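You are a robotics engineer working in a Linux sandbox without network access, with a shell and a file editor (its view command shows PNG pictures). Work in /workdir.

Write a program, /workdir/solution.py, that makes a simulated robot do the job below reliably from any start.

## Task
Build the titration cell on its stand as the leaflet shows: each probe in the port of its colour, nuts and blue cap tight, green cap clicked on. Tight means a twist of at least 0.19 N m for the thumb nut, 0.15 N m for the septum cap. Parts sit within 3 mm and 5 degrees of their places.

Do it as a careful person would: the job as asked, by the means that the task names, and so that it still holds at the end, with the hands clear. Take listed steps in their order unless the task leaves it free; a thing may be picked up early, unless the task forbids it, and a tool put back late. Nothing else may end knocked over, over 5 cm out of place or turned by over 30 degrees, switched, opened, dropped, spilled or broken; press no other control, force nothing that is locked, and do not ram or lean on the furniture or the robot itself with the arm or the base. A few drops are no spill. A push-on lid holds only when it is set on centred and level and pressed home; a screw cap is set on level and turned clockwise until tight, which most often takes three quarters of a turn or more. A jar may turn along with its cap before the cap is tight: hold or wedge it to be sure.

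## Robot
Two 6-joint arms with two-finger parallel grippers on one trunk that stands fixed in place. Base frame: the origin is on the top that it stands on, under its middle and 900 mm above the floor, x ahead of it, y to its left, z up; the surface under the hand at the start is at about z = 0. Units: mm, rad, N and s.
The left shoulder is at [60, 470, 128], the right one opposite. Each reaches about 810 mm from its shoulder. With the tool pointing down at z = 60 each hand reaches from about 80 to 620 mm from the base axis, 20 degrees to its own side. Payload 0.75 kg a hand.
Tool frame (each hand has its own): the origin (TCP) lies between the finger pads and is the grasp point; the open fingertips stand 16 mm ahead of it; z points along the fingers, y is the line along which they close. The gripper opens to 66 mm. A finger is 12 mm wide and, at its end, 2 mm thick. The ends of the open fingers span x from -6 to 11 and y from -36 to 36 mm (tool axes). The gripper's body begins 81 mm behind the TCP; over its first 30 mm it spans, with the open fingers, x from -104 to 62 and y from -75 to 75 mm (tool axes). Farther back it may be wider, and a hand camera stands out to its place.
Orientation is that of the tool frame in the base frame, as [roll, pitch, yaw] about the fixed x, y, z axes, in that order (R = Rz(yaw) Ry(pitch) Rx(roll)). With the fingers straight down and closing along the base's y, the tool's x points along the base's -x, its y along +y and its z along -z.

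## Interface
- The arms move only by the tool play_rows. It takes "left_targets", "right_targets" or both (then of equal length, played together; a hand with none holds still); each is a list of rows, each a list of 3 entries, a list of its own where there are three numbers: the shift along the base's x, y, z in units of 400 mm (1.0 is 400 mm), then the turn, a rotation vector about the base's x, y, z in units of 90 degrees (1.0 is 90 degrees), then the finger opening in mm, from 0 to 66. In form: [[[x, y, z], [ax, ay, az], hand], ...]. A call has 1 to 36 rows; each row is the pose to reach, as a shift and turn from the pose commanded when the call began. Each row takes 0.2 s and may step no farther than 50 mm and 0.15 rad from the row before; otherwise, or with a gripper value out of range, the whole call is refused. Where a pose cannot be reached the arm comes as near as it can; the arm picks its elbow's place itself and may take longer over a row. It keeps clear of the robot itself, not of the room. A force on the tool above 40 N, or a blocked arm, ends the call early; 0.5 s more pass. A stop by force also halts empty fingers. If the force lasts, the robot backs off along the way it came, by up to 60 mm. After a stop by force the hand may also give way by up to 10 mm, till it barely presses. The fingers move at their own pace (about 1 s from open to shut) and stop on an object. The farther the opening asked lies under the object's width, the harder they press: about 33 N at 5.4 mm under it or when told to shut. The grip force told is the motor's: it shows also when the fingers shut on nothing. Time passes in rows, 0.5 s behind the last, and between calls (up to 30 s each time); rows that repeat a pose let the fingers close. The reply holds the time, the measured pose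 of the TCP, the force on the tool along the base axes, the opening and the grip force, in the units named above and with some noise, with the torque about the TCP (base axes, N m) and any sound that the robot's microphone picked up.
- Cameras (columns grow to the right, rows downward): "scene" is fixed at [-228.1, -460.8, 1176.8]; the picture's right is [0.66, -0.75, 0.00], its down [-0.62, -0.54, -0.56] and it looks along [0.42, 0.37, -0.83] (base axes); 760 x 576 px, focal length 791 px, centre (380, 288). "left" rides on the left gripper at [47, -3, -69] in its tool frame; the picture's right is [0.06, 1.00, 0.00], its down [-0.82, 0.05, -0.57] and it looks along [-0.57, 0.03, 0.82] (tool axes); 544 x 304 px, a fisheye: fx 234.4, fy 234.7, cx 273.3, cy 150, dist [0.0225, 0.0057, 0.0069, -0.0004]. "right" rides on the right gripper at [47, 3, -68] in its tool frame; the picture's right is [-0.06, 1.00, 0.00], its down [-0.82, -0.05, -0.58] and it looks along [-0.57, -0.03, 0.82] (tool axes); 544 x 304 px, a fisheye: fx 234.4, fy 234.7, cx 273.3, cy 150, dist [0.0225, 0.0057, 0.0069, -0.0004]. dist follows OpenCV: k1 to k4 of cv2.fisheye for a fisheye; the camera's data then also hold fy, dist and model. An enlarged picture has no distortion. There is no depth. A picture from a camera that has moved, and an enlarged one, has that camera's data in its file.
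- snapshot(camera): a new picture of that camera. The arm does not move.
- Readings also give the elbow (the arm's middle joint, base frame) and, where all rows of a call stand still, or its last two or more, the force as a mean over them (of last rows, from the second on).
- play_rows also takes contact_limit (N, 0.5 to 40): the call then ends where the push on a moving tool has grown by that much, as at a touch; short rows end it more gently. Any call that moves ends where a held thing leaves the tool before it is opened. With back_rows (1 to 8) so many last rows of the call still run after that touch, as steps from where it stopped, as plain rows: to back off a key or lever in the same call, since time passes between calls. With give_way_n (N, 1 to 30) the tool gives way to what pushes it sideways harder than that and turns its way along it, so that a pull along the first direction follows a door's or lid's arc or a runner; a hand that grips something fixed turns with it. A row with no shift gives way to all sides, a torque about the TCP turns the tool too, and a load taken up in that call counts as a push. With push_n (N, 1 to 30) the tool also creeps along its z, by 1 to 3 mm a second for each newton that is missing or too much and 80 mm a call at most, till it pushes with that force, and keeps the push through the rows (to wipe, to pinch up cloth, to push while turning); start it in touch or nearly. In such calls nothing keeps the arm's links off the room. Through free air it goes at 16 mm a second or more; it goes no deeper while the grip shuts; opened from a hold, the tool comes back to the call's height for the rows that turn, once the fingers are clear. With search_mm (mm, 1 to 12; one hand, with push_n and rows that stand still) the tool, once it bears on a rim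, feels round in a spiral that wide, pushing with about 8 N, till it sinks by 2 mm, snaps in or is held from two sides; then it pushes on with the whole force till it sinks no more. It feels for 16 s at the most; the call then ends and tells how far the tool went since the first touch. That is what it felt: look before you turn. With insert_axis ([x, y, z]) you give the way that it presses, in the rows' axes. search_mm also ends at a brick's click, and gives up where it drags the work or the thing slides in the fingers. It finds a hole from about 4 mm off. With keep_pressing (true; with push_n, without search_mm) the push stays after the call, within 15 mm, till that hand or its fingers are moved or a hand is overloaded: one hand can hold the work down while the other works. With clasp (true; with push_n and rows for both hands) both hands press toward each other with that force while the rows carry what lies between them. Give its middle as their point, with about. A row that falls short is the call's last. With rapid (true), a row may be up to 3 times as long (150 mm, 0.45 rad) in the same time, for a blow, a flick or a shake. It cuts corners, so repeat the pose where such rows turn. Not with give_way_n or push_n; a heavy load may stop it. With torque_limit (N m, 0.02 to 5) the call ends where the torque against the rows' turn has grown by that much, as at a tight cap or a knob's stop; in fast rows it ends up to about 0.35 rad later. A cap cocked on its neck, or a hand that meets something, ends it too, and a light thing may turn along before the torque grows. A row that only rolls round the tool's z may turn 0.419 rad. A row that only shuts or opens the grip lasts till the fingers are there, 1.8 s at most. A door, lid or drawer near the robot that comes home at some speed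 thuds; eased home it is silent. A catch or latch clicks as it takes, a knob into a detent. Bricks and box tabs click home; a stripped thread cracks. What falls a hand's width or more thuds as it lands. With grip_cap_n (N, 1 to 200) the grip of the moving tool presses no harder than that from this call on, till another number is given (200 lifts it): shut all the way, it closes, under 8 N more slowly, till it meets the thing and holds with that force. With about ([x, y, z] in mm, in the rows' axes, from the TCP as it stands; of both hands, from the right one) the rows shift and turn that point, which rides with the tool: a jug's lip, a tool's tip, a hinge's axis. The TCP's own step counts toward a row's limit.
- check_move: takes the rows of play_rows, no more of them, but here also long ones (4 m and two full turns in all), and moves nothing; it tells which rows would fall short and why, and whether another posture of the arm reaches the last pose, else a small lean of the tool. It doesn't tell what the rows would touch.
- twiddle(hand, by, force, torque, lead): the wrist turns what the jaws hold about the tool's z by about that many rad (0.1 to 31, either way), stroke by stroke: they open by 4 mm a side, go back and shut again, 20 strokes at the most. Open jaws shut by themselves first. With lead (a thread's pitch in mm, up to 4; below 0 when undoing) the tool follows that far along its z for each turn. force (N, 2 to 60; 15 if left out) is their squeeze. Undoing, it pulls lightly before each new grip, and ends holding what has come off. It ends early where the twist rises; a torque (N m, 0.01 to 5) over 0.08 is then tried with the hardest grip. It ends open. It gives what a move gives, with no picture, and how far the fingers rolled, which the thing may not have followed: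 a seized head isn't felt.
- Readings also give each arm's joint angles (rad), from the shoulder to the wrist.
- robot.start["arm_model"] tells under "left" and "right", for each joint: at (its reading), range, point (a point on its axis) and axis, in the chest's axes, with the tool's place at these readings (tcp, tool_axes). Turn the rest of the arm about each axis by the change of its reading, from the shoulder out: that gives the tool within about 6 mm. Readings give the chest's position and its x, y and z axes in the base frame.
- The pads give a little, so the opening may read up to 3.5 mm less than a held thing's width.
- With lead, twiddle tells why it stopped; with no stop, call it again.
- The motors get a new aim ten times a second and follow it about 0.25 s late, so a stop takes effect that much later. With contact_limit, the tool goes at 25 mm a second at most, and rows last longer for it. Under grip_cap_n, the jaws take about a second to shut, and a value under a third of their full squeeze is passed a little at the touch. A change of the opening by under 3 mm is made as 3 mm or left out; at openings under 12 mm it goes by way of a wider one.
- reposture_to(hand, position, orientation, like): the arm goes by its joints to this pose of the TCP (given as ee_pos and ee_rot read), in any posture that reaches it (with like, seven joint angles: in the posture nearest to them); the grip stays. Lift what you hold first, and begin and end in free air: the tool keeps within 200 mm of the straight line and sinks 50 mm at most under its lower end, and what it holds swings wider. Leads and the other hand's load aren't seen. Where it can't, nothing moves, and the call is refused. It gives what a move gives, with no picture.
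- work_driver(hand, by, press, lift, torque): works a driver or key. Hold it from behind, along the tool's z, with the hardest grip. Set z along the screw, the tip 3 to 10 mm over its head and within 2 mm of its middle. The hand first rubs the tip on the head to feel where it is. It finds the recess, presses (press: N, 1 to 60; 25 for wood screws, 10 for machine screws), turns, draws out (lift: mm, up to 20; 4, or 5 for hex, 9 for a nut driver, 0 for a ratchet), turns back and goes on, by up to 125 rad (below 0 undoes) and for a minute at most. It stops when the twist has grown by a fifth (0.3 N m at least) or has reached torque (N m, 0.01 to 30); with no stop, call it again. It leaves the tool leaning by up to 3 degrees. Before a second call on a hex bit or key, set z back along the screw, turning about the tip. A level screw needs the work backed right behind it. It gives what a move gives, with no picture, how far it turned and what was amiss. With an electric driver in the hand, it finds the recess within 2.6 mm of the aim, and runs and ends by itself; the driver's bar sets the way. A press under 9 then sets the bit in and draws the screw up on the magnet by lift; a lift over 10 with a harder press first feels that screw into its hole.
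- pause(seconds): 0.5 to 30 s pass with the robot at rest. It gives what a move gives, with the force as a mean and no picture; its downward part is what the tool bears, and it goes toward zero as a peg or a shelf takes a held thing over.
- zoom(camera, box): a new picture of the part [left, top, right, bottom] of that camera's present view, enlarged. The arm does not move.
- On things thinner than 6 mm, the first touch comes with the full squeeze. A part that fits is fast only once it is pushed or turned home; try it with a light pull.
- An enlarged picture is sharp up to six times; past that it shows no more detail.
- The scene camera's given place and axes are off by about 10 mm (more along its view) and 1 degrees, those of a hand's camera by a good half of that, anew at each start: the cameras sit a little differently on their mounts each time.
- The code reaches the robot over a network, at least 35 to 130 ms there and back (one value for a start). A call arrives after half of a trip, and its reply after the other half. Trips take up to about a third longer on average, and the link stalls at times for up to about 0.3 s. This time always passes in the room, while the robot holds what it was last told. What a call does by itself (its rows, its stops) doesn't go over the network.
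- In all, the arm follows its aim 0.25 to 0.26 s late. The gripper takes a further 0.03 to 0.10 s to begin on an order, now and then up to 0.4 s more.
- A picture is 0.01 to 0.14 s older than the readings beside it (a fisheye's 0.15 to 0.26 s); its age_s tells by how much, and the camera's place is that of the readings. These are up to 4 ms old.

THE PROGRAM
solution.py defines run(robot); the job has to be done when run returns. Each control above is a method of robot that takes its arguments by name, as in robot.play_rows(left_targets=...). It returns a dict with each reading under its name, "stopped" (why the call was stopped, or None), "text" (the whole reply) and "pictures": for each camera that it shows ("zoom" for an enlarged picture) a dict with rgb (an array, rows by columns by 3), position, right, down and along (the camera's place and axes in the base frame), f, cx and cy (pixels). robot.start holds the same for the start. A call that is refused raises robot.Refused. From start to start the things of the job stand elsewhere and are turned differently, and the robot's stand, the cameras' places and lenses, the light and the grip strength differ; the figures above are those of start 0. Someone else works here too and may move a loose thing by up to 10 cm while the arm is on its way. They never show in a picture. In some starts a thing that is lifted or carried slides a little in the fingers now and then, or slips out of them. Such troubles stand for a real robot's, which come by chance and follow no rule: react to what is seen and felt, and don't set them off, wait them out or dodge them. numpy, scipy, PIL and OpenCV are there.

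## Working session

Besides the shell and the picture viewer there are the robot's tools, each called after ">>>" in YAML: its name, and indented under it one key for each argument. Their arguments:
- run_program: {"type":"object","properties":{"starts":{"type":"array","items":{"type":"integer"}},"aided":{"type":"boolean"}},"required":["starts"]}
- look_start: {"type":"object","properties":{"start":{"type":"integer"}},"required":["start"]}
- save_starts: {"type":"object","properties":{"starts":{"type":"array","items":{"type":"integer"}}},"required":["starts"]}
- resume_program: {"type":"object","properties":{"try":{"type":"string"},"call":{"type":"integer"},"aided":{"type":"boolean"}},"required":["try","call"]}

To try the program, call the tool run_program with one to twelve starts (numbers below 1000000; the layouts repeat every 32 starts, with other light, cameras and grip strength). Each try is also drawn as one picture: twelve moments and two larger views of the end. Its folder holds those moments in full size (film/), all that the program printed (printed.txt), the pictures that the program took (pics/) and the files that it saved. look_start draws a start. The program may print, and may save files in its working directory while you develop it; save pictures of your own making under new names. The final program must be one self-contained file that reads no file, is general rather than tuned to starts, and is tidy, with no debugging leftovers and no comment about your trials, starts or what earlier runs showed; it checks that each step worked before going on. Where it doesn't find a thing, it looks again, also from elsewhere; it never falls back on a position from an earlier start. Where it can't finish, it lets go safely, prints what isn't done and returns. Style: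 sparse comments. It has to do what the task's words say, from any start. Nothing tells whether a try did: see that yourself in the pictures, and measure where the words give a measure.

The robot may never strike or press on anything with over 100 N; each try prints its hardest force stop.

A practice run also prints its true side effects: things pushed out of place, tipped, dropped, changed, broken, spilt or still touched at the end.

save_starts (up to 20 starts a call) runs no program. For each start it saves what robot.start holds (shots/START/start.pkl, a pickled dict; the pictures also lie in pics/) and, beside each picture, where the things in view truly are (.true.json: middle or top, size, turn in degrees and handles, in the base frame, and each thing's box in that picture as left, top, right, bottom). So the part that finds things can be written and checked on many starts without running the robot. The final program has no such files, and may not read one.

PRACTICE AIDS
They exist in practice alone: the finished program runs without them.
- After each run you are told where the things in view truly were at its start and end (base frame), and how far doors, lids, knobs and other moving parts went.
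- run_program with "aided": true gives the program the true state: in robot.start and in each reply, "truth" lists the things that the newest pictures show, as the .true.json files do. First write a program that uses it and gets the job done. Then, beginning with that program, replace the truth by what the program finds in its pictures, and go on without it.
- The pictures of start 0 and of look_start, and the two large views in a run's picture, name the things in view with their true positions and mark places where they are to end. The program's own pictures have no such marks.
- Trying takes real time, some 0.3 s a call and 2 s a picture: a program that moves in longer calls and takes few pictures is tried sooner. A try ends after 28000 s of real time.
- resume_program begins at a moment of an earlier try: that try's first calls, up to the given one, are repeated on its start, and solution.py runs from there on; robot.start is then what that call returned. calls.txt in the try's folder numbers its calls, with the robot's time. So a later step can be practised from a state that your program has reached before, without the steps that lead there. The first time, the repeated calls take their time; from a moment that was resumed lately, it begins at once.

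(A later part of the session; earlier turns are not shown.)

```bash
cd /workdir; cat src/50_job*
```

```text
# ---------------------------------------------------------------- looking

Sight = namedtuple("Sight", "seen missed")
WIDE = [100, 0, 444, 150]
TILES = [[x, y, x + 380, y + 288] for x, y in ((90, 30), (330, 130), (60, 200), (290, 288))]
# Views of the table from a hand: radius, bearing, height, tilt and roll.
OUTLOOKS = [(280, 10, 315, 0, 40), (450, -5, 340, 30, 0), (320, -35, 315, 0, -70),
            (450, -40, 340, 30, 0), (450, -72, 340, 25, 0), (300, -70, 315, 0, 70)]
PARKED = 240, 60, 315


def outlook(side, radius, bearing, z, tilt=0, roll=0):
    return posture(side, radius, bearing * DEG * SIDES[side], z, tilt * DEG, roll * DEG * SIDES[side])


def box_of(thing, T=None, grow=0.0):
    corners = thing.shape.corners
    return carry(thing.T if T is None else T, list(product(*zip(corners.min(0) - grow, corners.max(0) + grow))))


def cells_around(place):
    return np.array([(place[0] + x, place[1] + y, 0) for x in (-45, 45) for y in (-45, 45)])


class Lookout:
    """Takes pictures and moves the arms through free air."""

    def __init__(self, robot):
        self.robot, self.world = robot, World()
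        self.arms = {side: Arm(robot, limb) for side, limb in self.world.limbs.items()}
        self.lenses, self.chance = robot.start["pictures"], np.random.default_rng(0)

    def look(self, source, box=None):
        """Takes a picture and tells which known things it shows, or fails to show, in their places."""
        world = self.world
        if box is None:
            world.take_in(source, self.robot.snapshot(camera=source)["pictures"][source])
        else:
            world.take_in(source, self.robot.zoom(camera=source, box=box)["pictures"]["zoom"])
        if source in self.arms and not self.arms[source].held:
            world.see_fingers()
        matches = world.track_all().items()
        return Sight({thing for thing, match in matches if match.seen},
                     {thing for thing, match in matches if match.missed})

    def look_at(self, source, *points):
        lens, scene = self.lenses[source], source == "scene"
        points = carry(inv((self.world.scene if scene else self.world.limbs[source].mount).T), np.vstack(points))
        angle = np.arccos(unit(points)[:, 2:])
        uv = unit(points[:, :2]) * (np.tan(angle) if scene else angle) * lens["f"] + (lens["cx"], lens["cy"])
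        bounds = np.array([(0, 0), (760, 576)] if scene else [(80, 0), (464, 220)])
        half = np.clip(np.ptp(uv, axis=0) / 2 + 8, 50, np.ptp(bounds, axis=0) / 2)
        middle = np.clip((uv.min(0) + uv.max(0)) / 2, bounds[0] + half, bounds[1] - half)
        return self.look(source, [int(v) for v in (*(middle - half), *(middle + half))])

    def travel(self, arm, goal, opening=None):
        """Goes to a posture, once the other arm is out of the way."""
        for other in self.arms.values():
            if other is not arm:
                self.park(other)
        self.go(arm, goal, opening or arm.opening)

    def go(self, arm, goal, opening):
        arm.withdraw()
        other = next(other.limb for other in self.arms.values() if other is not arm)
        room, load = Room(self.world, arm.side, {arm.held: None}, other.bodies() + [(finger_shapes(66), other.T)]), None
        if arm.held:
            load = with_margin(carry(arm.held.local, arm.held.shape.surface(8)))
        way = room.route(arm.limb.angles, goal, max(opening, arm.limb.width), load)
        arm.opening = opening
        arm.go(*way)

    def park(self, arm):
        goal = outlook(arm.side, *PARKED)
        if joint_travel(arm.limb.angles, goal) > 100:
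            self.go(arm, goal, arm.opening)

    def survey(self):
        """Finds all things and, from seeing them with each hand, the errors of the arms."""
        world = self.world
        for side, arm in self.arms.items():
            arm.shift(EZ * (315 - arm.limb.T[2, 3]), step=30)
            arm.go(outlook(side, 280, -20, 315), outlook(side, *PARKED))
        for box in [None] + TILES:
            self.look("scene", box)
            if box is None:
                world.find_leaflet()
            world.discover_all()
        for side, arm in self.arms.items():
            for view in OUTLOOKS:
                arm.go(outlook(side, *view))
                self.look(side, WIDE)
                world.discover_all()
            arm.go(outlook(side, *PARKED))
        self.look("scene")
        world.leaflet_score -= .1
        world.find_leaflet()
        world.discover_all()
        views = self.views(TABLE.mean(0))
        while not all(thing.known for thing in world.things) and next(views, None):
            world.discover_all()

    def check_table(self):
        """Notices things that someone has moved."""
        for thing in self.look("scene").missed:
            if thing.parent is GROUND and thing not in self.look_at("scene", box_of(thing, grow=110)).seen:
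                self.world.discover(thing, cells_around(thing.middle))

    def views(self, place):
        """Takes one picture after another, first of the surroundings of a place and then of all."""
        yield self.look_at("scene", place + circle(170, 0, n=8))
        for side in sorted(SIDES, key=lambda side: reach(side, place)):
            arm = self.arms[side]
            goals = [outlook(side, *view + self.chance.uniform(-1, 1, 5) * (20, 4, 15, 6, 50)) for view in OUTLOOKS]
            for goal in sorted(filter(arm.limb.allows, goals), key=lambda q: norm(chain(side, q)[-1, :3, 3] - place)):
                with suppress(Trouble):
                    self.travel(arm, goal)
                    yield self.look(side, WIDE)
            self.park(arm)
            for box in TILES:
                yield self.look("scene", box)

    def find(self, thing):
        """Searches for a thing that is not where it was."""
        self.world.declare(thing, False)
        for _ in self.views(thing.middle):
            if self.world.recover(thing) or thing.kind not in SLOTS and self.world.discover(thing):
                return
        raise Trouble(f"the {thing.kind} cannot be found")

    def sight(self, arm, thing):
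        """Looks at a thing with the hand's camera; it, or what it stands on, may have been moved meanwhile."""
        tips = carry(arm.limb.tool.T, [(0, y * (arm.limb.width / 2 + 14), z) for y in (-1, 1) for z in (TIP, -10)])
        for grow in (8, 25, 40):
            sight = self.look_at(arm.side, box_of(thing, grow=grow), tips)
            if thing in sight.seen or thing.kind == "glass" and thing.fitted:
                return
            suspect = thing if self.world.marker(thing.base) in sight.seen else thing.base
            suspect.unsettle()
        if thing.parent is GROUND and thing in self.look_at("scene", box_of(thing, grow=60)).seen:
            return
        self.find(suspect)
        raise Trouble(f"the {thing.kind} was not where it had been")

    def locate_stand(self, arm):
        """Measures anew where the stand is, with the scene camera and a hand's."""
        stand = self.world["stand"]
        marker = self.world.marker(stand)
        for _ in range(3):
            sights = [self.look_at(source, box_of(stand, grow=30)) for source in ("scene", arm.side)]
            if any(marker in sight.seen for sight in sights):
                return
            stand.unsettle()
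        self.find(stand)


# ---------------------------------------------------------------- handling parts

class Hands(Lookout):
    def settle(self, arm, part, goal, within, any_yaw=False):
        """Steers part, a pose in the tool frame, till it is sideways within so many mm of the goal."""
        for _ in range(4):
            arm.steer(part, goal, any_yaw=any_yaw)
            miss = pose_miss(arm.limb.tool.T @ part, goal)
            if norm(miss[3:5]) < within and abs(miss[5]) < 1.6:
                return
        if norm(miss[3:]) > 8:
            raise Trouble("the hand does not get to its place")

    def approach(self, arm, thing, plan):
        """Brings the open fingers round a thing."""
        def above():
            room = room_for(self.world, arm.side, thing, thing.parent)
            return room.some_stance([thing.T @ grip], hold.opening, hold.lift).above

        hold, grip = plan.hold, plan.grip
        self.travel(arm, above(), hold.opening)
        self.sight(arm, thing)
        if joint_travel(arm.limb.angles, above()) > 45:
            raise Trouble(f"the {thing.kind} was not where it had been")
        arm.exit = EZ, (thing.T @ grip)[:3, 3] + EZ * hold.lift
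        hover = min(thing.shape.height - hold.tips, 24) + 9
        arm.steer(inv(grip), pose(EZ * hover) @ thing.T, any_yaw=False, step=14)
        self.sight(arm, thing)
        if norm((arm.limb.tool.T - thing.T @ grip)[:2, 3]) > 16:
            raise Trouble(f"the {thing.kind} was not where it had been")
        self.settle(arm, inv(grip), thing.T, 1.0)

    def pick(self, arm, thing, plan):
        self.approach(arm, thing, plan)
        if not arm.pinch(plan.hold):
            thing.unsettle()
            raise Trouble(f"the fingers missed the {thing.kind}")
        if thing.parent is GROUND:
            thing.origin = thing.T
        thing.attach(arm.limb.tool)
        if plan.hold.leans[1:]:
            thing.loosen(spread(4, 12 * (thing.shape.turn > 0), 2, 1))
        thing.loosen(spread(2.5, 2, 1, 1) if plan.hold.wall else spread(1, 3 * (thing.shape.turn > 0), .8, .5))
        arm.held, arm.held_width = thing, arm.limb.width

    def watch(self, arm, seat, source):
        """Measures where the held part sits in the fingers and where its seat is."""
        thing, base = arm.held, seat.parent.base
        thing.loosen(spread(.3, .2, .2, .2))
        for grow in (0, 12, 24):
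            grow += 20 * (source == "scene")
            sight = self.look_at(source, box_of(thing, grow=grow + 6), box_of(thing, seat.T, grow + 22))
            astray = base and self.world.marker(base) in sight.missed
            if not astray and (source == "scene" or thing not in sight.missed):
                return
            (base if astray else thing).unsettle()
        if astray:
            self.locate_stand(arm)

    def insert(self, arm, seat, hold):
        """Carries the held part to its seat and gets it past the mouth."""
        def goal(height):
            return pose(EZ * height) @ seat.parent.T @ local

        def lower(*heights, **more):
            arm.steer(thing.local, *map(goal, heights), any_yaw=any_yaw, **more)

        def entered():
            return not seat.mouth or thing.snapped or seat.offset(thing)[2] < seat.inside

        thing = arm.held
        any_yaw, options = not (seat.keyed or seat.glass), seat.options(inv(thing.local))
        arm.withdraw()
        self.check_table()
        for _ in range(3):
            stance = room_for(self.world, arm.side, thing, seat.parent).some_stance(
                [seat.parent.T @ local @ inv(thing.local) for local in options], hold.width + hold.release, seat.column)
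            local, before = options[stance.index], seat.T[:3, 3]
            self.travel(arm, stance.above)
            self.watch(arm, seat, arm.side)
            if norm(seat.T[:3, 3] - before) < 12 and norm((thing.T - seat.T)[:2, 3]) < 20:
                break
        if seat.parent is not GROUND:
            thing.haunts[seat.parent] = local
        arm.exit = EZ, arm.limb.tool.T[:3, 3]
        if seat.column > seat.mouth + 50:
            lower(seat.column - 5, 85 if seat.glass else seat.mouth + 28, step=16)
            self.watch(arm, seat, arm.side)
        for _ in range(3):
            lower(seat.mouth + 9)
            self.watch(arm, seat, "scene")
            self.watch(arm, seat, arm.side)
            self.settle(arm, thing.local, goal(seat.mouth + 3.5), .6, any_yaw)
            with suppress(Stopped):
                lower(max(seat.mouth - 7, -1), step=4, touch=True)
            if entered():
                return
            arm.press(arm.limb.angles, seat.push)
            if entered():
                return
            arm.feel_for_hole(8)
            if entered():
                return
            arm.shift(EZ * 10)
            thing.loosen(spread(2, 1 - any_yaw, 1, 1))
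            seat.parent.base.loosen(spread(0, .5, 1, 0))
        raise Trouble(f"the {thing.kind} does not go in")

    def place(self, arm, seat, hold):
        """Sets the held part into its seat, presses it home and lets go of it."""
        thing = arm.held
        if not seat.guides(thing):
            self.insert(arm, seat, hold)
        if seat.offset(thing)[2] > seat.slack + 1:
            with suppress(Stopped):
                arm.shift(-EZ * seat.offset(thing)[2], step=5, touch=True, contact_limit=20)
        start = arm.limb.angles
        if seat.push:
            arm.press(start, seat.push)
        if seat.snaps and not thing.snapped:
            arm.press(start, 32)
        height = seat.offset(thing)[2]
        if thing.kind == "glass" and seat.mouth and height > seat.slack:
            raise Trouble("the glass does not go down into its ring")
        arm.relax()
        arm.held = None
        thing.attach(seat.parent)
        arm.set_opening(hold.width + hold.release)
        if seat.parent is GROUND:
            thing.reset(GROUND, pose((*thing.T[:2, 3], seat.T[2, 3]), EZ * yaw_of(thing.T)),
                        spread(.5, 4 * (thing.shape.turn > 0), 2, .5))
        else:
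            high = height / 2 * (height > seat.slack)
            thing.reset(seat.parent, pose((*seat.local[:2, 3], seat.local[2, 3] + high), EZ * yaw_of(thing.local)),
                        spread(.8, 3 * (thing.shape.turn > 0), seat.play, 1 + high))
        if seat.glass:
            seat.glass.loosen(spread(0, 0, .8, 0))

    def inspect(self, arm, thing):
        """Looks how a part sits that has been let go. Glass hardly shows, nor does what lies in it."""
        arm.withdraw()
        for _ in range(3):
            sights = [self.look_at(source, box_of(thing, grow=30)) for source in (arm.side, "scene")]
            if any(thing in sight.seen for sight in sights) or thing.kind in ("glass", "cross"):
                return
            thing.loosen(spread(2, 0, 1.5, 4))
        if all(thing in sight.missed for sight in sights):
            self.find(thing)

    def put_away(self, arm, hold):
        """Sets the held part down in its slot of the rack, or on a free spot of the table."""
        thing = arm.held
        if thing.kind in SLOTS:
            seats = [slot_seat(self.world, thing.kind, thing.haunts[self.world["rack"]])] * 2
        else:
            spots = sorted(free_spots(self.world, thing, []),
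                           key=lambda spot: max(reach(arm.side, spot[0]), 450) - 2 * min(spot[1], 70))
            seats = [Seat(thing.kind, GROUND, T, column=hold.lift, push=0)
                     for T in [thing.origin] + [pose(place) for place, _ in spots[:300:10]]]
        for seat in seats:
            if arm.held:
                with suppress(Trouble):
                    self.place(arm, seat, hold)

    def let_go(self, arm):
        """Lowers the held part onto whatever is below it and opens the fingers."""
        thing = arm.held
        with suppress(Stopped):
            arm.shift(-EZ * thing.T[2, 3], touch=True, contact_limit=20)
        arm.held, arm.exit = None, (EZ, arm.limb.tool.T[:3, 3] + EZ * 80)
        thing.attach(GROUND)
        arm.set_opening(arm.limb.width + 10)

    def transfer(self, thing, seat, plan):
        """Takes a thing to a seat; if that fails, it is put away again."""
        arm = self.arms[plan.side]
        try:
            self.pick(arm, thing, plan)
            self.place(arm, seat, plan.hold)
        except (Trouble, self.robot.Refused):
            if arm.held:
                self.put_away(arm, plan.hold)
            raise
        if thing.fitted and not seat.thread:
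            self.inspect(arm, thing)

    def turn(self, thing, thread, turns, easy=0.0):
        """Screws a nut or cap down by so many turns or till it is tight. Returns whether it is."""
        if not thing.fitted:
            raise Trouble(f"the {thing.kind} has come off")
        plan = plan_turn(self.world, thing)
        arm = self.arms[plan.side]
        if arm.exit is None or norm(pose_miss(arm.limb.tool.T, thing.T @ plan.grip)[3:]) > 2.5 \
                or angle_between(arm.limb.tool.T[:3, 2], -thing.T[:3, 2]) > 2 * DEG:
            self.approach(arm, thing, plan)
        try:
            went, tight = arm.screw(plan.hold, thread, turns * 2 * np.pi, easy * 2 * np.pi)
        except Trouble:
            arm.set_opening(plan.hold.opening)
            arm.withdraw()
            raise
        thing.local = thing.local @ pose(-EZ * thread.pitch * went / (2 * np.pi))
        thing.loosen(spread(0, 0, 0, .8))
        thing.base.loosen(spread(0, 3, 2, 0))
        arm.withdraw()
        self.locate_stand(arm)
        return tight

    def pull(self, drag):
        """Draws the stand over the table by one of its rods."""
        def foot():
            return pose(carry(stand.T, drag.rod))

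        stand = self.world["stand"]
        shift, plan = plan_pull(self.world, drag.rod, drag.shift) or (None, None)
        if not plan:
            raise Trouble("there is no room to pull the stand")
        arm, before = self.arms[plan.side], foot()
        stance = Room(self.world, arm.side).some_stance([foot() @ plan.grip], ROD.opening, ROD.lift, slant=True)
        self.travel(arm, stance.above, ROD.opening)
        self.locate_stand(arm)
        if norm(foot() - before) > 12:
            raise Trouble("the stand was not where it had been")
        arm.exit = -arm.limb.tool.T[:3, 2], arm.limb.tool.T[:3, 3]
        arm.steer(np.eye(4), backed(foot() @ plan.grip, 25, True), any_yaw=False)
        self.look_at(arm.side, box_of(stand))
        self.settle(arm, np.eye(4), foot() @ plan.grip, 1.5)
        if not arm.pinch(ROD):
            raise Trouble("the fingers missed the rod")
        start = arm.limb.tool.T[:3, 3]
        with suppress(Stopped):
            arm.haul(pulled(arm.side, foot(), shift) @ plan.grip, (6, 9, 12), 7)
        shift = (arm.limb.tool.T[:3, 3] - start) * (1, 1, 0)
        stand.reset(GROUND, trail(stand.T, drag.rod, shift, 200), spread(.15, 12, 14, .2))
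        arm.relax()
        arm.set_opening(ROD.opening)
        arm.exit = -arm.limb.tool.T[:3, 2], backed(arm.limb.tool.T, ROD.lift, True)[:3, 3]
        arm.withdraw()
        self.locate_stand(arm)

    def slide(self, goal):
        """Slides the rack over the table by its bar."""
        rack, plan = self.world["rack"], plan_bar(self.world, goal)
        if not plan:
            raise Trouble("there is no room to slide the rack")
        arm = self.arms[plan.side]
        self.approach(arm, rack, plan)
        if not arm.pinch(BAR):
            raise Trouble("the fingers missed the rack")
        held = inv(arm.limb.tool.T) @ rack.T
        with suppress(Stopped):
            arm.haul(goal @ inv(held), (1.5, 3.5), 1.5)
        arm.relax()
        T = arm.limb.tool.T @ held
        rack.reset(GROUND, pose((*T[:2, 3], 0), EZ * yaw_of(T)), spread(.15, 3, 5, .2))
        arm.set_opening(BAR.opening)
        arm.exit = EZ, arm.limb.tool.T[:3, 3] + EZ * BAR.lift
        arm.withdraw()
        self.sight(arm, rack)


# ---------------------------------------------------------------- the job

class Job(Hands):
    def __init__(self, robot):
        super().__init__(robot)
        self.seats = seats(self.world)
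        self.todo = list(self.seats)

    def persist(self, step, tries):
        """Repeats a step till it tells that it is done."""
        reason = "a step has failed again and again"
        for _ in range(tries):
            try:
                if step():
                    return
            except (Trouble, self.robot.Refused) as trouble:
                reason = trouble
                if any(arm.held for arm in self.arms.values()):
                    break
        raise Trouble(reason)

    def need(self, *things):
        for thing in things:
            if not thing.known:
                self.find(thing)

    def clear_way(self, mover, drag):
        for thing in drag.blocking:
            avoid = [(mover.shape, T) for T in drag.swept]
            move = plan_relay(self.world, thing, drag.swept[0][:3, 3], avoid=avoid)
            if not move:
                raise Trouble(f"the {thing.kind} cannot be cleared out of the {mover.kind}'s way")
            self.transfer(thing, *move)

    def bring_stand(self):
        """Pulls the stand, while it is empty, to where an upright hand can turn its nuts."""
        stand = self.world["stand"]
        self.need(stand, self.world["rack"])
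        drag = site_room(self.world, stand.T) < 4 and plan_drag(self.world)
        if drag:
            self.clear_way(stand, drag)
            self.pull(drag)
        return not drag

    def bring_rack(self):
        """Slides the rack to where one hand can take each probe to its port."""
        rack = self.world["rack"]
        self.need(self.world["stand"], rack)
        drag = plan_slide(self.world, [seat.kind for seat in self.todo if seat.kind in SLOTS])
        if drag:
            self.clear_way(rack, drag)
            rack.origin = rack.T if rack.origin is None else rack.origin
            self.slide(drag.swept[0])
        return not drag

    def rack_in_place(self):
        rack = self.world["rack"]
        return rack.origin is None or norm(pose_miss(rack.T, rack.origin) * (0, 0, 120, 1, 1, 0)) < 22

    def return_rack(self):
        rack = self.world["rack"]
        if not self.rack_in_place():
            self.need(rack)
            self.slide(rack.origin)
        return self.rack_in_place()

    def fit(self, seat):
        """Brings a part to its seat and takes it again, twice at most, if it does not sit right.
        A nut or cap is screwed down, short of tight."""
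        def step():
            self.need(seat.parent.base, thing.base, thing)
            if not thing.fitted:
                move = plan_move(self.world, thing, seat, plans)
                if not move:
                    thing.unsettle()
                    self.check_table()
                    raise Trouble(f"no arm can bring the {thing.kind} to its place")
                plans.append(move[1])
                self.transfer(thing, *move)
            elif not seat.has(thing):
                hold = plans[-1].hold
                retakes.append(plans[-1]._replace(hold=replace(hold, spare=hold.release + 1)))
                self.transfer(thing, seat, retakes[-1])
            if seat.thread and seat.has(thing):
                self.turn(thing, seat.thread, seat.thread.turns, seat.thread.turns - .6)
            nearly = thing.fitted and seat.offset(thing)[2] < seat.slack + 2 and not seat.snaps
            return seat.has(thing) or nearly and len(retakes) > 1

        thing = min((t for t in self.world.things if t.kind == seat.kind and not t.fitted),
                    key=lambda t: (not t.known, norm(t.middle - seat.T[:3, 3])))
        plans, retakes = [], []
        self.persist(step, 10)
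        return thing

    def fasten(self, last, thread):
        """Tightens all of a kind in turn, once the last is on, so that the head stays level."""
        others = [thing for thing in self.world.things if thing.kind == last.kind and thing is not last]
        if all(thing.fitted for thing in others):
            for thing in [last] + others + [last] * bool(others):
                self.persist(lambda: self.turn(thing, thread, 2.5), 5)

    def build(self):
        self.survey()
        self.work()

    def work(self):
        while self.todo:
            waiting = [seat for seat in self.todo if seat.kind in SLOTS]
            seat = self.todo[0]
            if seat is self.seats[0]:
                self.persist(self.bring_stand, 16)
            if seat in waiting:
                self.persist(self.bring_rack, 6)
                seat = plan_order(self.world, waiting)[0]
            thing = self.fit(seat)
            if seat.thread:
                self.fasten(thing, seat.thread)
            self.todo.remove(seat)

    def finish(self):
        """Lets go, puts the rack back, takes the hands away, looks at the cell, and returns what is not done."""
        for arm in self.arms.values():
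            with suppress(Trouble, self.robot.Refused):
                if arm.held:
                    self.let_go(arm)
        with suppress(Trouble):
            self.persist(self.return_rack, 5)
        for arm in self.arms.values():
            with suppress(Trouble, self.robot.Refused):
                self.park(arm)
        if self.world["stand"].known:
            self.look_at("scene", box_of(self.world["stand"], grow=70))
        left = [seat.kind for seat in self.seats if seat in self.todo
                or not any(seat.has(thing) for thing in self.world.things if thing.kind == seat.kind)]
        return left + ["putting the rack back"] * (not self.rack_in_place())
```

```bash
cd /workdir; cat src/35_world.py src/30_belief.py
```

```text
class Limb:
    """An arm's true pose: its readings, the offsets and sag of its joints, and what these leave over."""
    DOUBT = np.r_[np.array([1.3, 1.3, 1.3, 2, 2, 2]) * DEG, 0, .002, .004, .01, .01, 0]
    SLOP = spread(.25, .25, 1.2, 1.2)

    def __init__(self, belief, side):
        self.side, self.errors, self.width = side, np.zeros(12), 66.0
        belief.enrol(self, 12)
        belief.blend(self.index, np.zeros((12, Belief.SIZE)), self.DOUBT)
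        self.read(np.zeros(6))
        self.tool = Frame(belief, self, sigma=self.SLOP)
        self.mount = Frame(belief, self.tool)
        self.last_look = None

    def read(self, q):
        self.q, self.load = q, gravity_load(chain(self.side, q))
        self.nudge(0)

    def nudge(self, change):
        self.errors = self.errors + change
        self.angles = self.q + self.errors[:6] + self.errors[6:] * self.load
        self.frames = chain(self.side, self.angles)
        self.T = self.frames[-1]

    def jacobian(self):
        J, twists = GROUND.jacobian(), joint_twists(self.frames)
        J[:, self.index] = np.hstack([twists, twists * self.load])
        return J

    def as_read(self, angles):
        return angles - self.errors[:6] - self.errors[6:] * gravity_load(chain(self.side, angles))

    def allows(self, angles, spare=SPARE):
        if angles is None:
            return False
        q = (angles - self.errors[:6]) * (SIDES[self.side], 1, 1, 1, 1, 1)
        return (q > LOWEST + spare).all() and (q < HIGHEST - spare).all()

    def age(self):
        """What a picture told of the leftover error fades as the arm moves away."""
        if self.last_look is not None:
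            moved = pose_miss(self.last_look, self.T)
            keep = np.exp(-(norm(moved[3:]) + 200 * norm(moved[:3]) + 1) / 600)
            self.tool.local = exp(log(self.tool.local) * keep)
            self.tool.loosen(self.SLOP * np.sqrt(1 - keep ** 2), keep)
        self.last_look = self.T

    def bodies(self):
        return [(UPPER_ARM, self.frames[1]), (FOREARM, self.frames[2]), (HAND, self.tool.T)]


class Thing(Frame):
    def __init__(self, belief, kind):
        super().__init__(belief)
        self.kind, self.shape = kind, SHAPES[kind]
        self.known, self.snapped, self.credit = False, False, 0
        self.origin, self.haunts = None, {}

    @property
    def fitted(self):
        return isinstance(self.parent, Thing) and self.parent.kind != "rack"

    @property
    def held(self):
        return self.parent is not GROUND and not isinstance(self.parent, Thing)

    @property
    def middle(self):
        return carry(self.T, self.shape.middle)

    @property
    def base(self):
        """The lowest of the things that carry it."""
        return self.parent.base if isinstance(self.parent, Thing) else self

    def unsettle(self):
        """Allows for its having been nudged."""
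        lift = .02 if self.parent is GROUND else 1
        self.loosen(spread(4 * lift, 5 * (self.shape.turn > 0), 5, 2.5 * lift))


LEAFLET_LEAN = 30 * DEG
LEAFLET = Shape([Solid([(x, y, z) for x in (-213, 213)
                        for y, z in ((-4, 0), (150, 267), (157, 265), (195, 0))])])
# How dark the leaflet is printed, in squares of 17 mm.
LEAFLET_PRINT = np.array([list(row) for row in (
    "244544444443311111111110 233444344443322111221111 211243124422244113431232 "
    "111212343224413334314511 135423675225423555324521 256523444335424656424521 "
    "333323234423334455433321 322242114521254224642211 237411231212322253213411 "
    "136411452125732397225511 135311452356654676424521 322231221344455556522311 "
    "321251011521112234542111 113111015940011126874101 115210015851001017984000 "
    "013211025651000017774000 114431112321111123333111 ").split()], np.float32)
TABLE = np.array([(x, y, 0.0) for x in range(60, 900, 160) for y in range(-640, 641, 160)])

# Round stand-ins by which the large things are found before their turn is known.
BLOBS = {kind: Shape([drum(radius, 0, height, .1, colour)]) for kind, radius, height, colour in
         (("stand", 92, 30, BEIGE), ("rack", 130, 4, GREY), ("head", 60, 14, GREY))}
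BLOBS["glass"] = glass_shape(GREEN * 7)
LOADED_RACK = Shape(SHAPES["rack"].solids, [SHAPES[kind].edges + np.outer(np.eye(6)[0], slot)
                                            for kind, slot in SLOTS.items()], 2 * np.pi)
# How much of its outline a thing has to show to be found.
NEEDED = dict.fromkeys(SHAPES, .72) | {"stand": .55, "rack": .62, "head": .65, "glass": .48}
COVERS = {"centring ring": "glass", "glass": "seal ring", "cross": "seal ring", "septum": "blue cap"}


class World:
    """Where everything is, as far as the pictures have shown."""

    def __init__(self):
        self.belief = Belief()
        self.limbs = {side: Limb(self.belief, side) for side in SIDES}
        self.scene, self.camera = Frame(self.belief), Frame(self.belief)
        self.things = [Thing(self.belief, kind) for kind in SHAPES for _ in range(3 if kind == "nut" else 1)]
        self.leaflet, self.leaflet_score = None, .45
        self.balance, self.picture, self.source = {}, None, None

    def __getitem__(self, kind):
        return next(thing for thing in self.things if thing.kind == kind)

    def group(self, thing):
        return [other for other in self.things if other is thing or other.rides_on(thing)]

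    def declare(self, thing, known):
        for member in self.group(thing):
            member.known, member.credit = known, 1

    def marker(self, thing):
        """What a thing is best known by: the stand hides under its head."""
        return self["head"] if self["head"].fitted and thing is self["stand"] else thing

    def fixtures(self):
        out = [(MAST, np.eye(4))] + [(FOOT, pose(shoulder(side) * (1, 1, 0))) for side in SIDES]
        return out + ([] if self.leaflet is None else [(LEAFLET, self.leaflet)])

    def take_in(self, source, data):
        """Makes a picture the present one."""
        first = source not in self.balance
        if first:
            self.balance[source] = balance_of(data["rgb"])
        self.picture, self.source = Picture(data, self.balance[source]), source
        stated = self.picture.stated
        if source == "scene":
            if first:
                self.scene.reset(GROUND, stated, np.r_[np.full(3, .7 * DEG), 8, 8, 13])
            self.camera.reset(self.scene, np.eye(4), np.r_[np.full(3, 1e-4), .1, .1, .5])
            return
        limb = self.limbs[source]
        if first:
            limb.stated_mount = inv(chain(source, limb.q)[-1]) @ stated
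            limb.mount.reset(limb.tool, limb.stated_mount, np.r_[np.full(3, .4 * DEG), 4.5, 4, 7.5])
        limb.read(follow(source, limb.q, stated @ inv(limb.stated_mount)))
        limb.age()
        self.camera.reset(limb.mount, np.eye(4), np.r_[np.full(3, 3e-4), .05, .05, .05])

    def blockers(self, thing):
        out = [(shape, T, 8) for shape, T in self.fixtures()]
        for side, limb in self.limbs.items():
            own = side == self.source
            out += [(shape, T, 8) for shape, T in limb.bodies()[:1 if own else 3]]
            out.append((finger_shapes(round(limb.width)), limb.tool.T, .5 if own else 3))
        out += [(other.shape, other.T, -.5 if other.parent is thing or thing.parent is other else 1)
                for other in self.things if other.known and other is not thing
                and (thing.kind, other.kind) != ("cross", "glass")]
        back = inv(self.camera.T)
        return [(shape, back @ T, grow) for shape, T, grow in out]

    def match(self, frame, shape, blockers, doubt=0.0):
        T, J = self.belief.relate(self.camera, frame)
        return Match(self.picture, shape, T, J @ self.belief.P @ J.T + np.diag(np.ones(6) * doubt ** 2), blockers)

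    def accept(self, frame, match):
        T, J = self.belief.relate(self.camera, frame)
        offset = log(inv(T) @ match.guess)
        floor = .08 + .25 * T[2, 3] / match.picture.f
        blur = np.linalg.inv(np.eye(6) + match.info * spread(.15, .1, floor, floor) ** 2)
        pull = (match.info + match.prior) @ match.twist + match.info @ offset
        self.belief.correct(J, blur @ match.info, blur @ pull)

    def see_fingers(self):
        limb = self.limbs[self.source]
        match = self.match(limb.tool, fingertips(limb.width), [])
        if match.score > .78 and match.surprise < 30:
            self.accept(limb.tool, match)
        return match

    def track(self, thing):
        """Looks for a known thing where it is believed to be; a loose one that is missing there loses credit."""
        match = self.match(thing, self.looks(thing), self.blockers(thing))
        vague = np.sqrt(np.diag(match.spread)[3:].sum()) > 15
        needed = NEEDED[thing.kind] - (0 if thing.kind == "glass" else .08 if vague else .17)
        match.seen = match.score > needed and match.surprise < 30 and match.shown > (.4 if vague else .15)
        match.missed = not match.seen and match.shown > .4
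        if match.seen:
            self.accept(thing, match)
            thing.credit = np.clip(thing.credit + 1, 0, 3)
        elif match.shown > .7 and match.score < needed - .1 and thing.parent is GROUND and len(self.group(thing)) == 1:
            thing.credit -= 1
        return match

    def track_all(self):
        """Tracks the things that show most clearly first."""
        known = [thing for thing in self.things if thing.known and self.looks(thing)]
        return {thing: self.track(thing) for thing in sorted(
            known, key=lambda t: (t.kind in ("stand", "glass", "cross"), -t.shape.radius))}

    def looks(self, thing):
        """The shape by which a thing is tracked in the present picture, or None where it shows too poorly."""
        near, cover = self.source != "scene", COVERS.get(thing.kind)
        if cover and thing.fitted and self[cover].fitted:
            return None
        if thing.kind not in ("glass", "cross") or thing.parent is GROUND and not near:
            return thing.shape
        if near and not thing.held:
            return GLASS_RIM if thing.kind == "glass" else CROSS_TOP if thing.fitted else CROSS_NEAR

    def ground_at(self, thing, place):
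        """Height at which a thing rests at a place, and the doubt of its pose there."""
        rack, size = self["rack"], thing.shape.width / 2
        if rack.known and thing is not rack:
            outside = (abs(carry(inv(rack.T), place)[:2]) - (125, 110)).max()
            if outside < -size - 10:
                return 4.0, spread(.3, 0, 0, .3)
            if outside < size + 10:
                return 2.0, spread(min(8, 110 / size), 0, 0, 2)
        return 0.0, spread(.15, 0, 0, .2)

    def scan(self, shape, cells, reach, step):
        """Poses on the table, within reach of the cells, at which the picture looks most like the shape."""
        picture, back, found = self.picture, inv(self.camera.T), []
        side = np.arange(-reach, reach + step / 2, step)
        shifts = np.stack(np.meshgrid(side, side, [0]), -1).reshape(-1, 3)
        for cell in cells:
            middle = cell + EZ * shape.middle[2]
            slides = picture.pixel(carry(back, middle + shifts))
            if not picture.inside(slides).any() or carry(back, middle)[2] < 60:
                continue
            slides = (slides - picture.pixel(carry(back, middle))).astype(np.float32)
            for yaw in np.arange(0, shape.turn + 1e-3, 2 * step / shape.radius):
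                T = back @ pose(cell, EZ * yaw)
                points, normals, colours = shape.outline(inv(T)[:3, 3], 24 + int(shape.radius / 4))
                uv, normals, scale = picture.project(T, points, normals)
                uv = uv.astype(np.float32)[:, None] + slides
                score = picture.support(uv, normals, colours, max(1, .6 * step * np.median(scale)))
                score = score.mean(0).reshape(len(side), -1)
                peaks = np.flatnonzero((score == cv2.dilate(score, np.ones((7, 7)))) & (score > .2))
                found += [(score.flat[i], cell + shifts[i], yaw) for i in peaks]
        return [entry[1:] for entry in sorted(found, key=lambda entry: -entry[0])[:200]]

    def is_free(self, thing, place):
        """Whether the thing could stand there without being inside another."""
        height = 1.5 if thing.shape.width > 70 else 8
        points = place + np.vstack([circle(.3 * thing.shape.width, height, n=6), height * EZ])
        others = [(t.shape, t.T) for t in self.things if t.known and t is not thing] + self.fixtures()
        return not any(norm(carry(T, shape.middle) - place) < shape.radius + thing.shape.radius
                       and shape.distance(carry(inv(T), points)).min() < 0 for shape, T in others)

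    def discover(self, thing, cells=TABLE):
        """Searches the present picture for a thing whose place is not known."""
        marker = self.marker(thing)
        offset = inv(thing.T) @ marker.T
        shape = LOADED_RACK if thing.kind == "rack" else marker.shape
        blockers, back = self.blockers(thing), inv(self.camera.T)
        step, reach = np.clip(shape.radius / 6, 2.8, 7.5), 80
        probes = shape.surface(8)[thin(len(shape.surface(8)), 30)]

        def best(found, count):
            return list(islice(((place, yaw) for place, yaw in found if self.is_free(marker, place) and in_view(
                self.picture, back @ pose(place, EZ * yaw), probes, blockers).mean() > .4), count))

        blob = BLOBS.get(marker.kind)
        found = self.scan(blob or shape, cells + EZ * offset[2, 3], reach, blob.radius / 5 if blob else step)
        if blob and shape.turn:
            found = self.scan(shape, [place for place, _ in best(found, 3)], blob.radius / 2.5, step)
        matches = []
        for place, yaw in best(found, 6):
            height, doubt = self.ground_at(thing, place)
            T = pose(place + EZ * height, EZ * yaw)
            ray = inv(back @ T)[:3, 3] * .02
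            wide = np.diag((doubt + spread(1, 5 * (shape.turn > 0), step * .7, 1)) ** 2)
            wide[3:, 3:] += np.outer(ray, ray)
            match = Match(self.picture, shape, back @ T, wide, blockers)
            matches.append((match.score * min(1, .5 + match.shown), match, T, doubt))
        score, match, T, doubt = max(matches, key=lambda entry: entry[0], default=(0,) * 4)
        if score < NEEDED[marker.kind]:
            return False
        thing.reset(GROUND, T @ inv(offset), doubt + spread(0, 15 * (shape.turn > 0), 80, 0))
        self.accept(marker, match)
        if thing.kind == "rack":
            for kind, slot in SLOTS.items():
                if self[kind].parent is GROUND:
                    self[kind].reset(thing, pose(slot), spread(1, 0, 1, .3))
                    self[kind].haunts[thing] = pose(slot)
        self.declare(thing, True)
        return True

    def discover_all(self):
        for thing in self.things:
            if thing.parent is GROUND and thing.kind not in SLOTS and not (thing.known and thing.credit >= 0):
                self.discover(thing)

    def recover(self, thing):
        """Searches the present picture for a lost thing in the seats where it has been or was to go."""
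        last = thing.T
        for parent, local in thing.haunts.items():
            thing.reset(parent, local, spread(2, 8 * (thing.shape.turn > 0), 1.5, 3))
            match = self.match(thing, self.looks(thing) or thing.shape, self.blockers(thing))
            if match.score > NEEDED[thing.kind] - .08 and match.shown > .3 and match.surprise < 30:
                self.accept(thing, match)
                self.declare(thing, True)
                return True
            thing.reset(GROUND, last, 0.0)
        return False

    def find_leaflet(self):
        """Slides the leaflet's print over planes that lean as it does."""
        picture, back = self.picture, inv(self.camera.T)
        rows, columns = LEAFLET_PRINT.shape
        across, up = np.meshgrid(np.arange(-700, 700, 8.67), (rows - np.arange(rows)) * 17.46)
        for yaw, depth in product(np.radians([a + b for a in (-90, 90) for b in range(-24, 25, 3)]),
                                  range(-900, 900, 8)):
            T = rot(EZ * yaw) @ pose(EY * depth)
            if not 150 < T[0, 3] < 900 or inv(back @ T)[:3, 3] @ (0, -np.cos(LEAFLET_LEAN), .5) < 100:
                continue
            points = np.stack([across, up * np.sin(LEAFLET_LEAN), up * np.cos(LEAFLET_LEAN)], -1)
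            uv = picture.pixel(carry(back @ T, points))
            dark = -picture.sample(uv, int(np.clip(np.log2(12 * picture.f / norm((back @ T)[:3, 3])), 0, 4))).sum(-1)
            dark = np.maximum(dark - np.percentile(dark, 30), 0) ** .5
            for half in (0, 1):
                score = cv2.matchTemplate(dark[:, half::2].copy(), LEAFLET_PRINT ** .5, cv2.TM_CCOEFF_NORMED)[0]
                if score.max() > self.leaflet_score:
                    middle = across[0, half::2][score.argmax():][:columns].mean()
                    self.leaflet, self.leaflet_score = T @ pose(EX * middle), score.max()



# ---------------------------------------------------------------- what is believed

def spread(tilt=0.0, yaw=0.0, side=0.0, up=0.0):
    return np.array([tilt * DEG, tilt * DEG, yaw * DEG, side, side, up])


class Belief:
    """One Kalman filter over the errors of the arms, the cameras and the places of all things."""
    SIZE = 200

    def __init__(self):
        self.P = np.zeros((self.SIZE, self.SIZE))
        self.members, self.used = [], 0

    def enrol(self, member, size):
        member.index = slice(self.used, self.used + size)
        self.used += size
        self.members.append(member)

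    def relate(self, frame, thing):
        """The thing's pose in the frame, and how its error (own axes) hangs on the state."""
        T = thing.T
        J = adjoint(inv(T)) @ (thing.jacobian() - frame.jacobian())
        return inv(frame.T) @ T, J

    def correct(self, J, info, pull):
        """Takes in a measure of J x, in information form."""
        PJ = self.P @ J.T
        mix = np.linalg.inv(np.eye(len(J)) + info @ J @ PJ)
        change = PJ @ mix @ pull
        self.P -= PJ @ mix @ info @ PJ.T
        # Large corrections leave errors of second order behind.
        self.P = (self.P + self.P.T) / 2 + np.diag((.04 * change) ** 2)
        for member in self.members:
            member.nudge(change[member.index])

    def blend(self, index, rows, sigma=0.0):
        """Replaces the errors at index by rows @ state plus fresh noise."""
        self.P[index] = rows @ self.P
        self.P[:, index] = self.P @ rows.T
        self.P[index, index] += np.diag(np.ones(len(rows)) * sigma ** 2)


class Ground:
    T, base = np.eye(4), None

    def jacobian(self):
        return np.zeros((6, Belief.SIZE))


GROUND = Ground()


class Frame:
    """An uncertain pose relative to a parent."""

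    def __init__(self, belief, parent=GROUND, local=np.eye(4), sigma=0.0):
        self.belief = belief
        belief.enrol(self, 6)
        self.reset(parent, local, sigma)

    @property
    def T(self):
        return self.parent.T @ self.local

    def jacobian(self):
        J = self.parent.jacobian()
        J[:, self.index] += adjoint(self.T)
        return J

    def nudge(self, change):
        self.local = self.local @ exp(change)

    def loosen(self, sigma, keep=1.0):
        self.belief.blend(self.index, np.eye(Belief.SIZE)[self.index] * keep, sigma)

    def reset(self, parent, local, sigma):
        self.parent, self.local = parent, local
        self.loosen(sigma, 0.0)

    def attach(self, parent):
        self.local, J = self.belief.relate(parent, self)
        self.belief.blend(self.index, J)
        self.parent = parent

    def rides_on(self, frame):
        return self.parent is frame or isinstance(self.parent, Frame) and self.parent.rides_on(frame)
```

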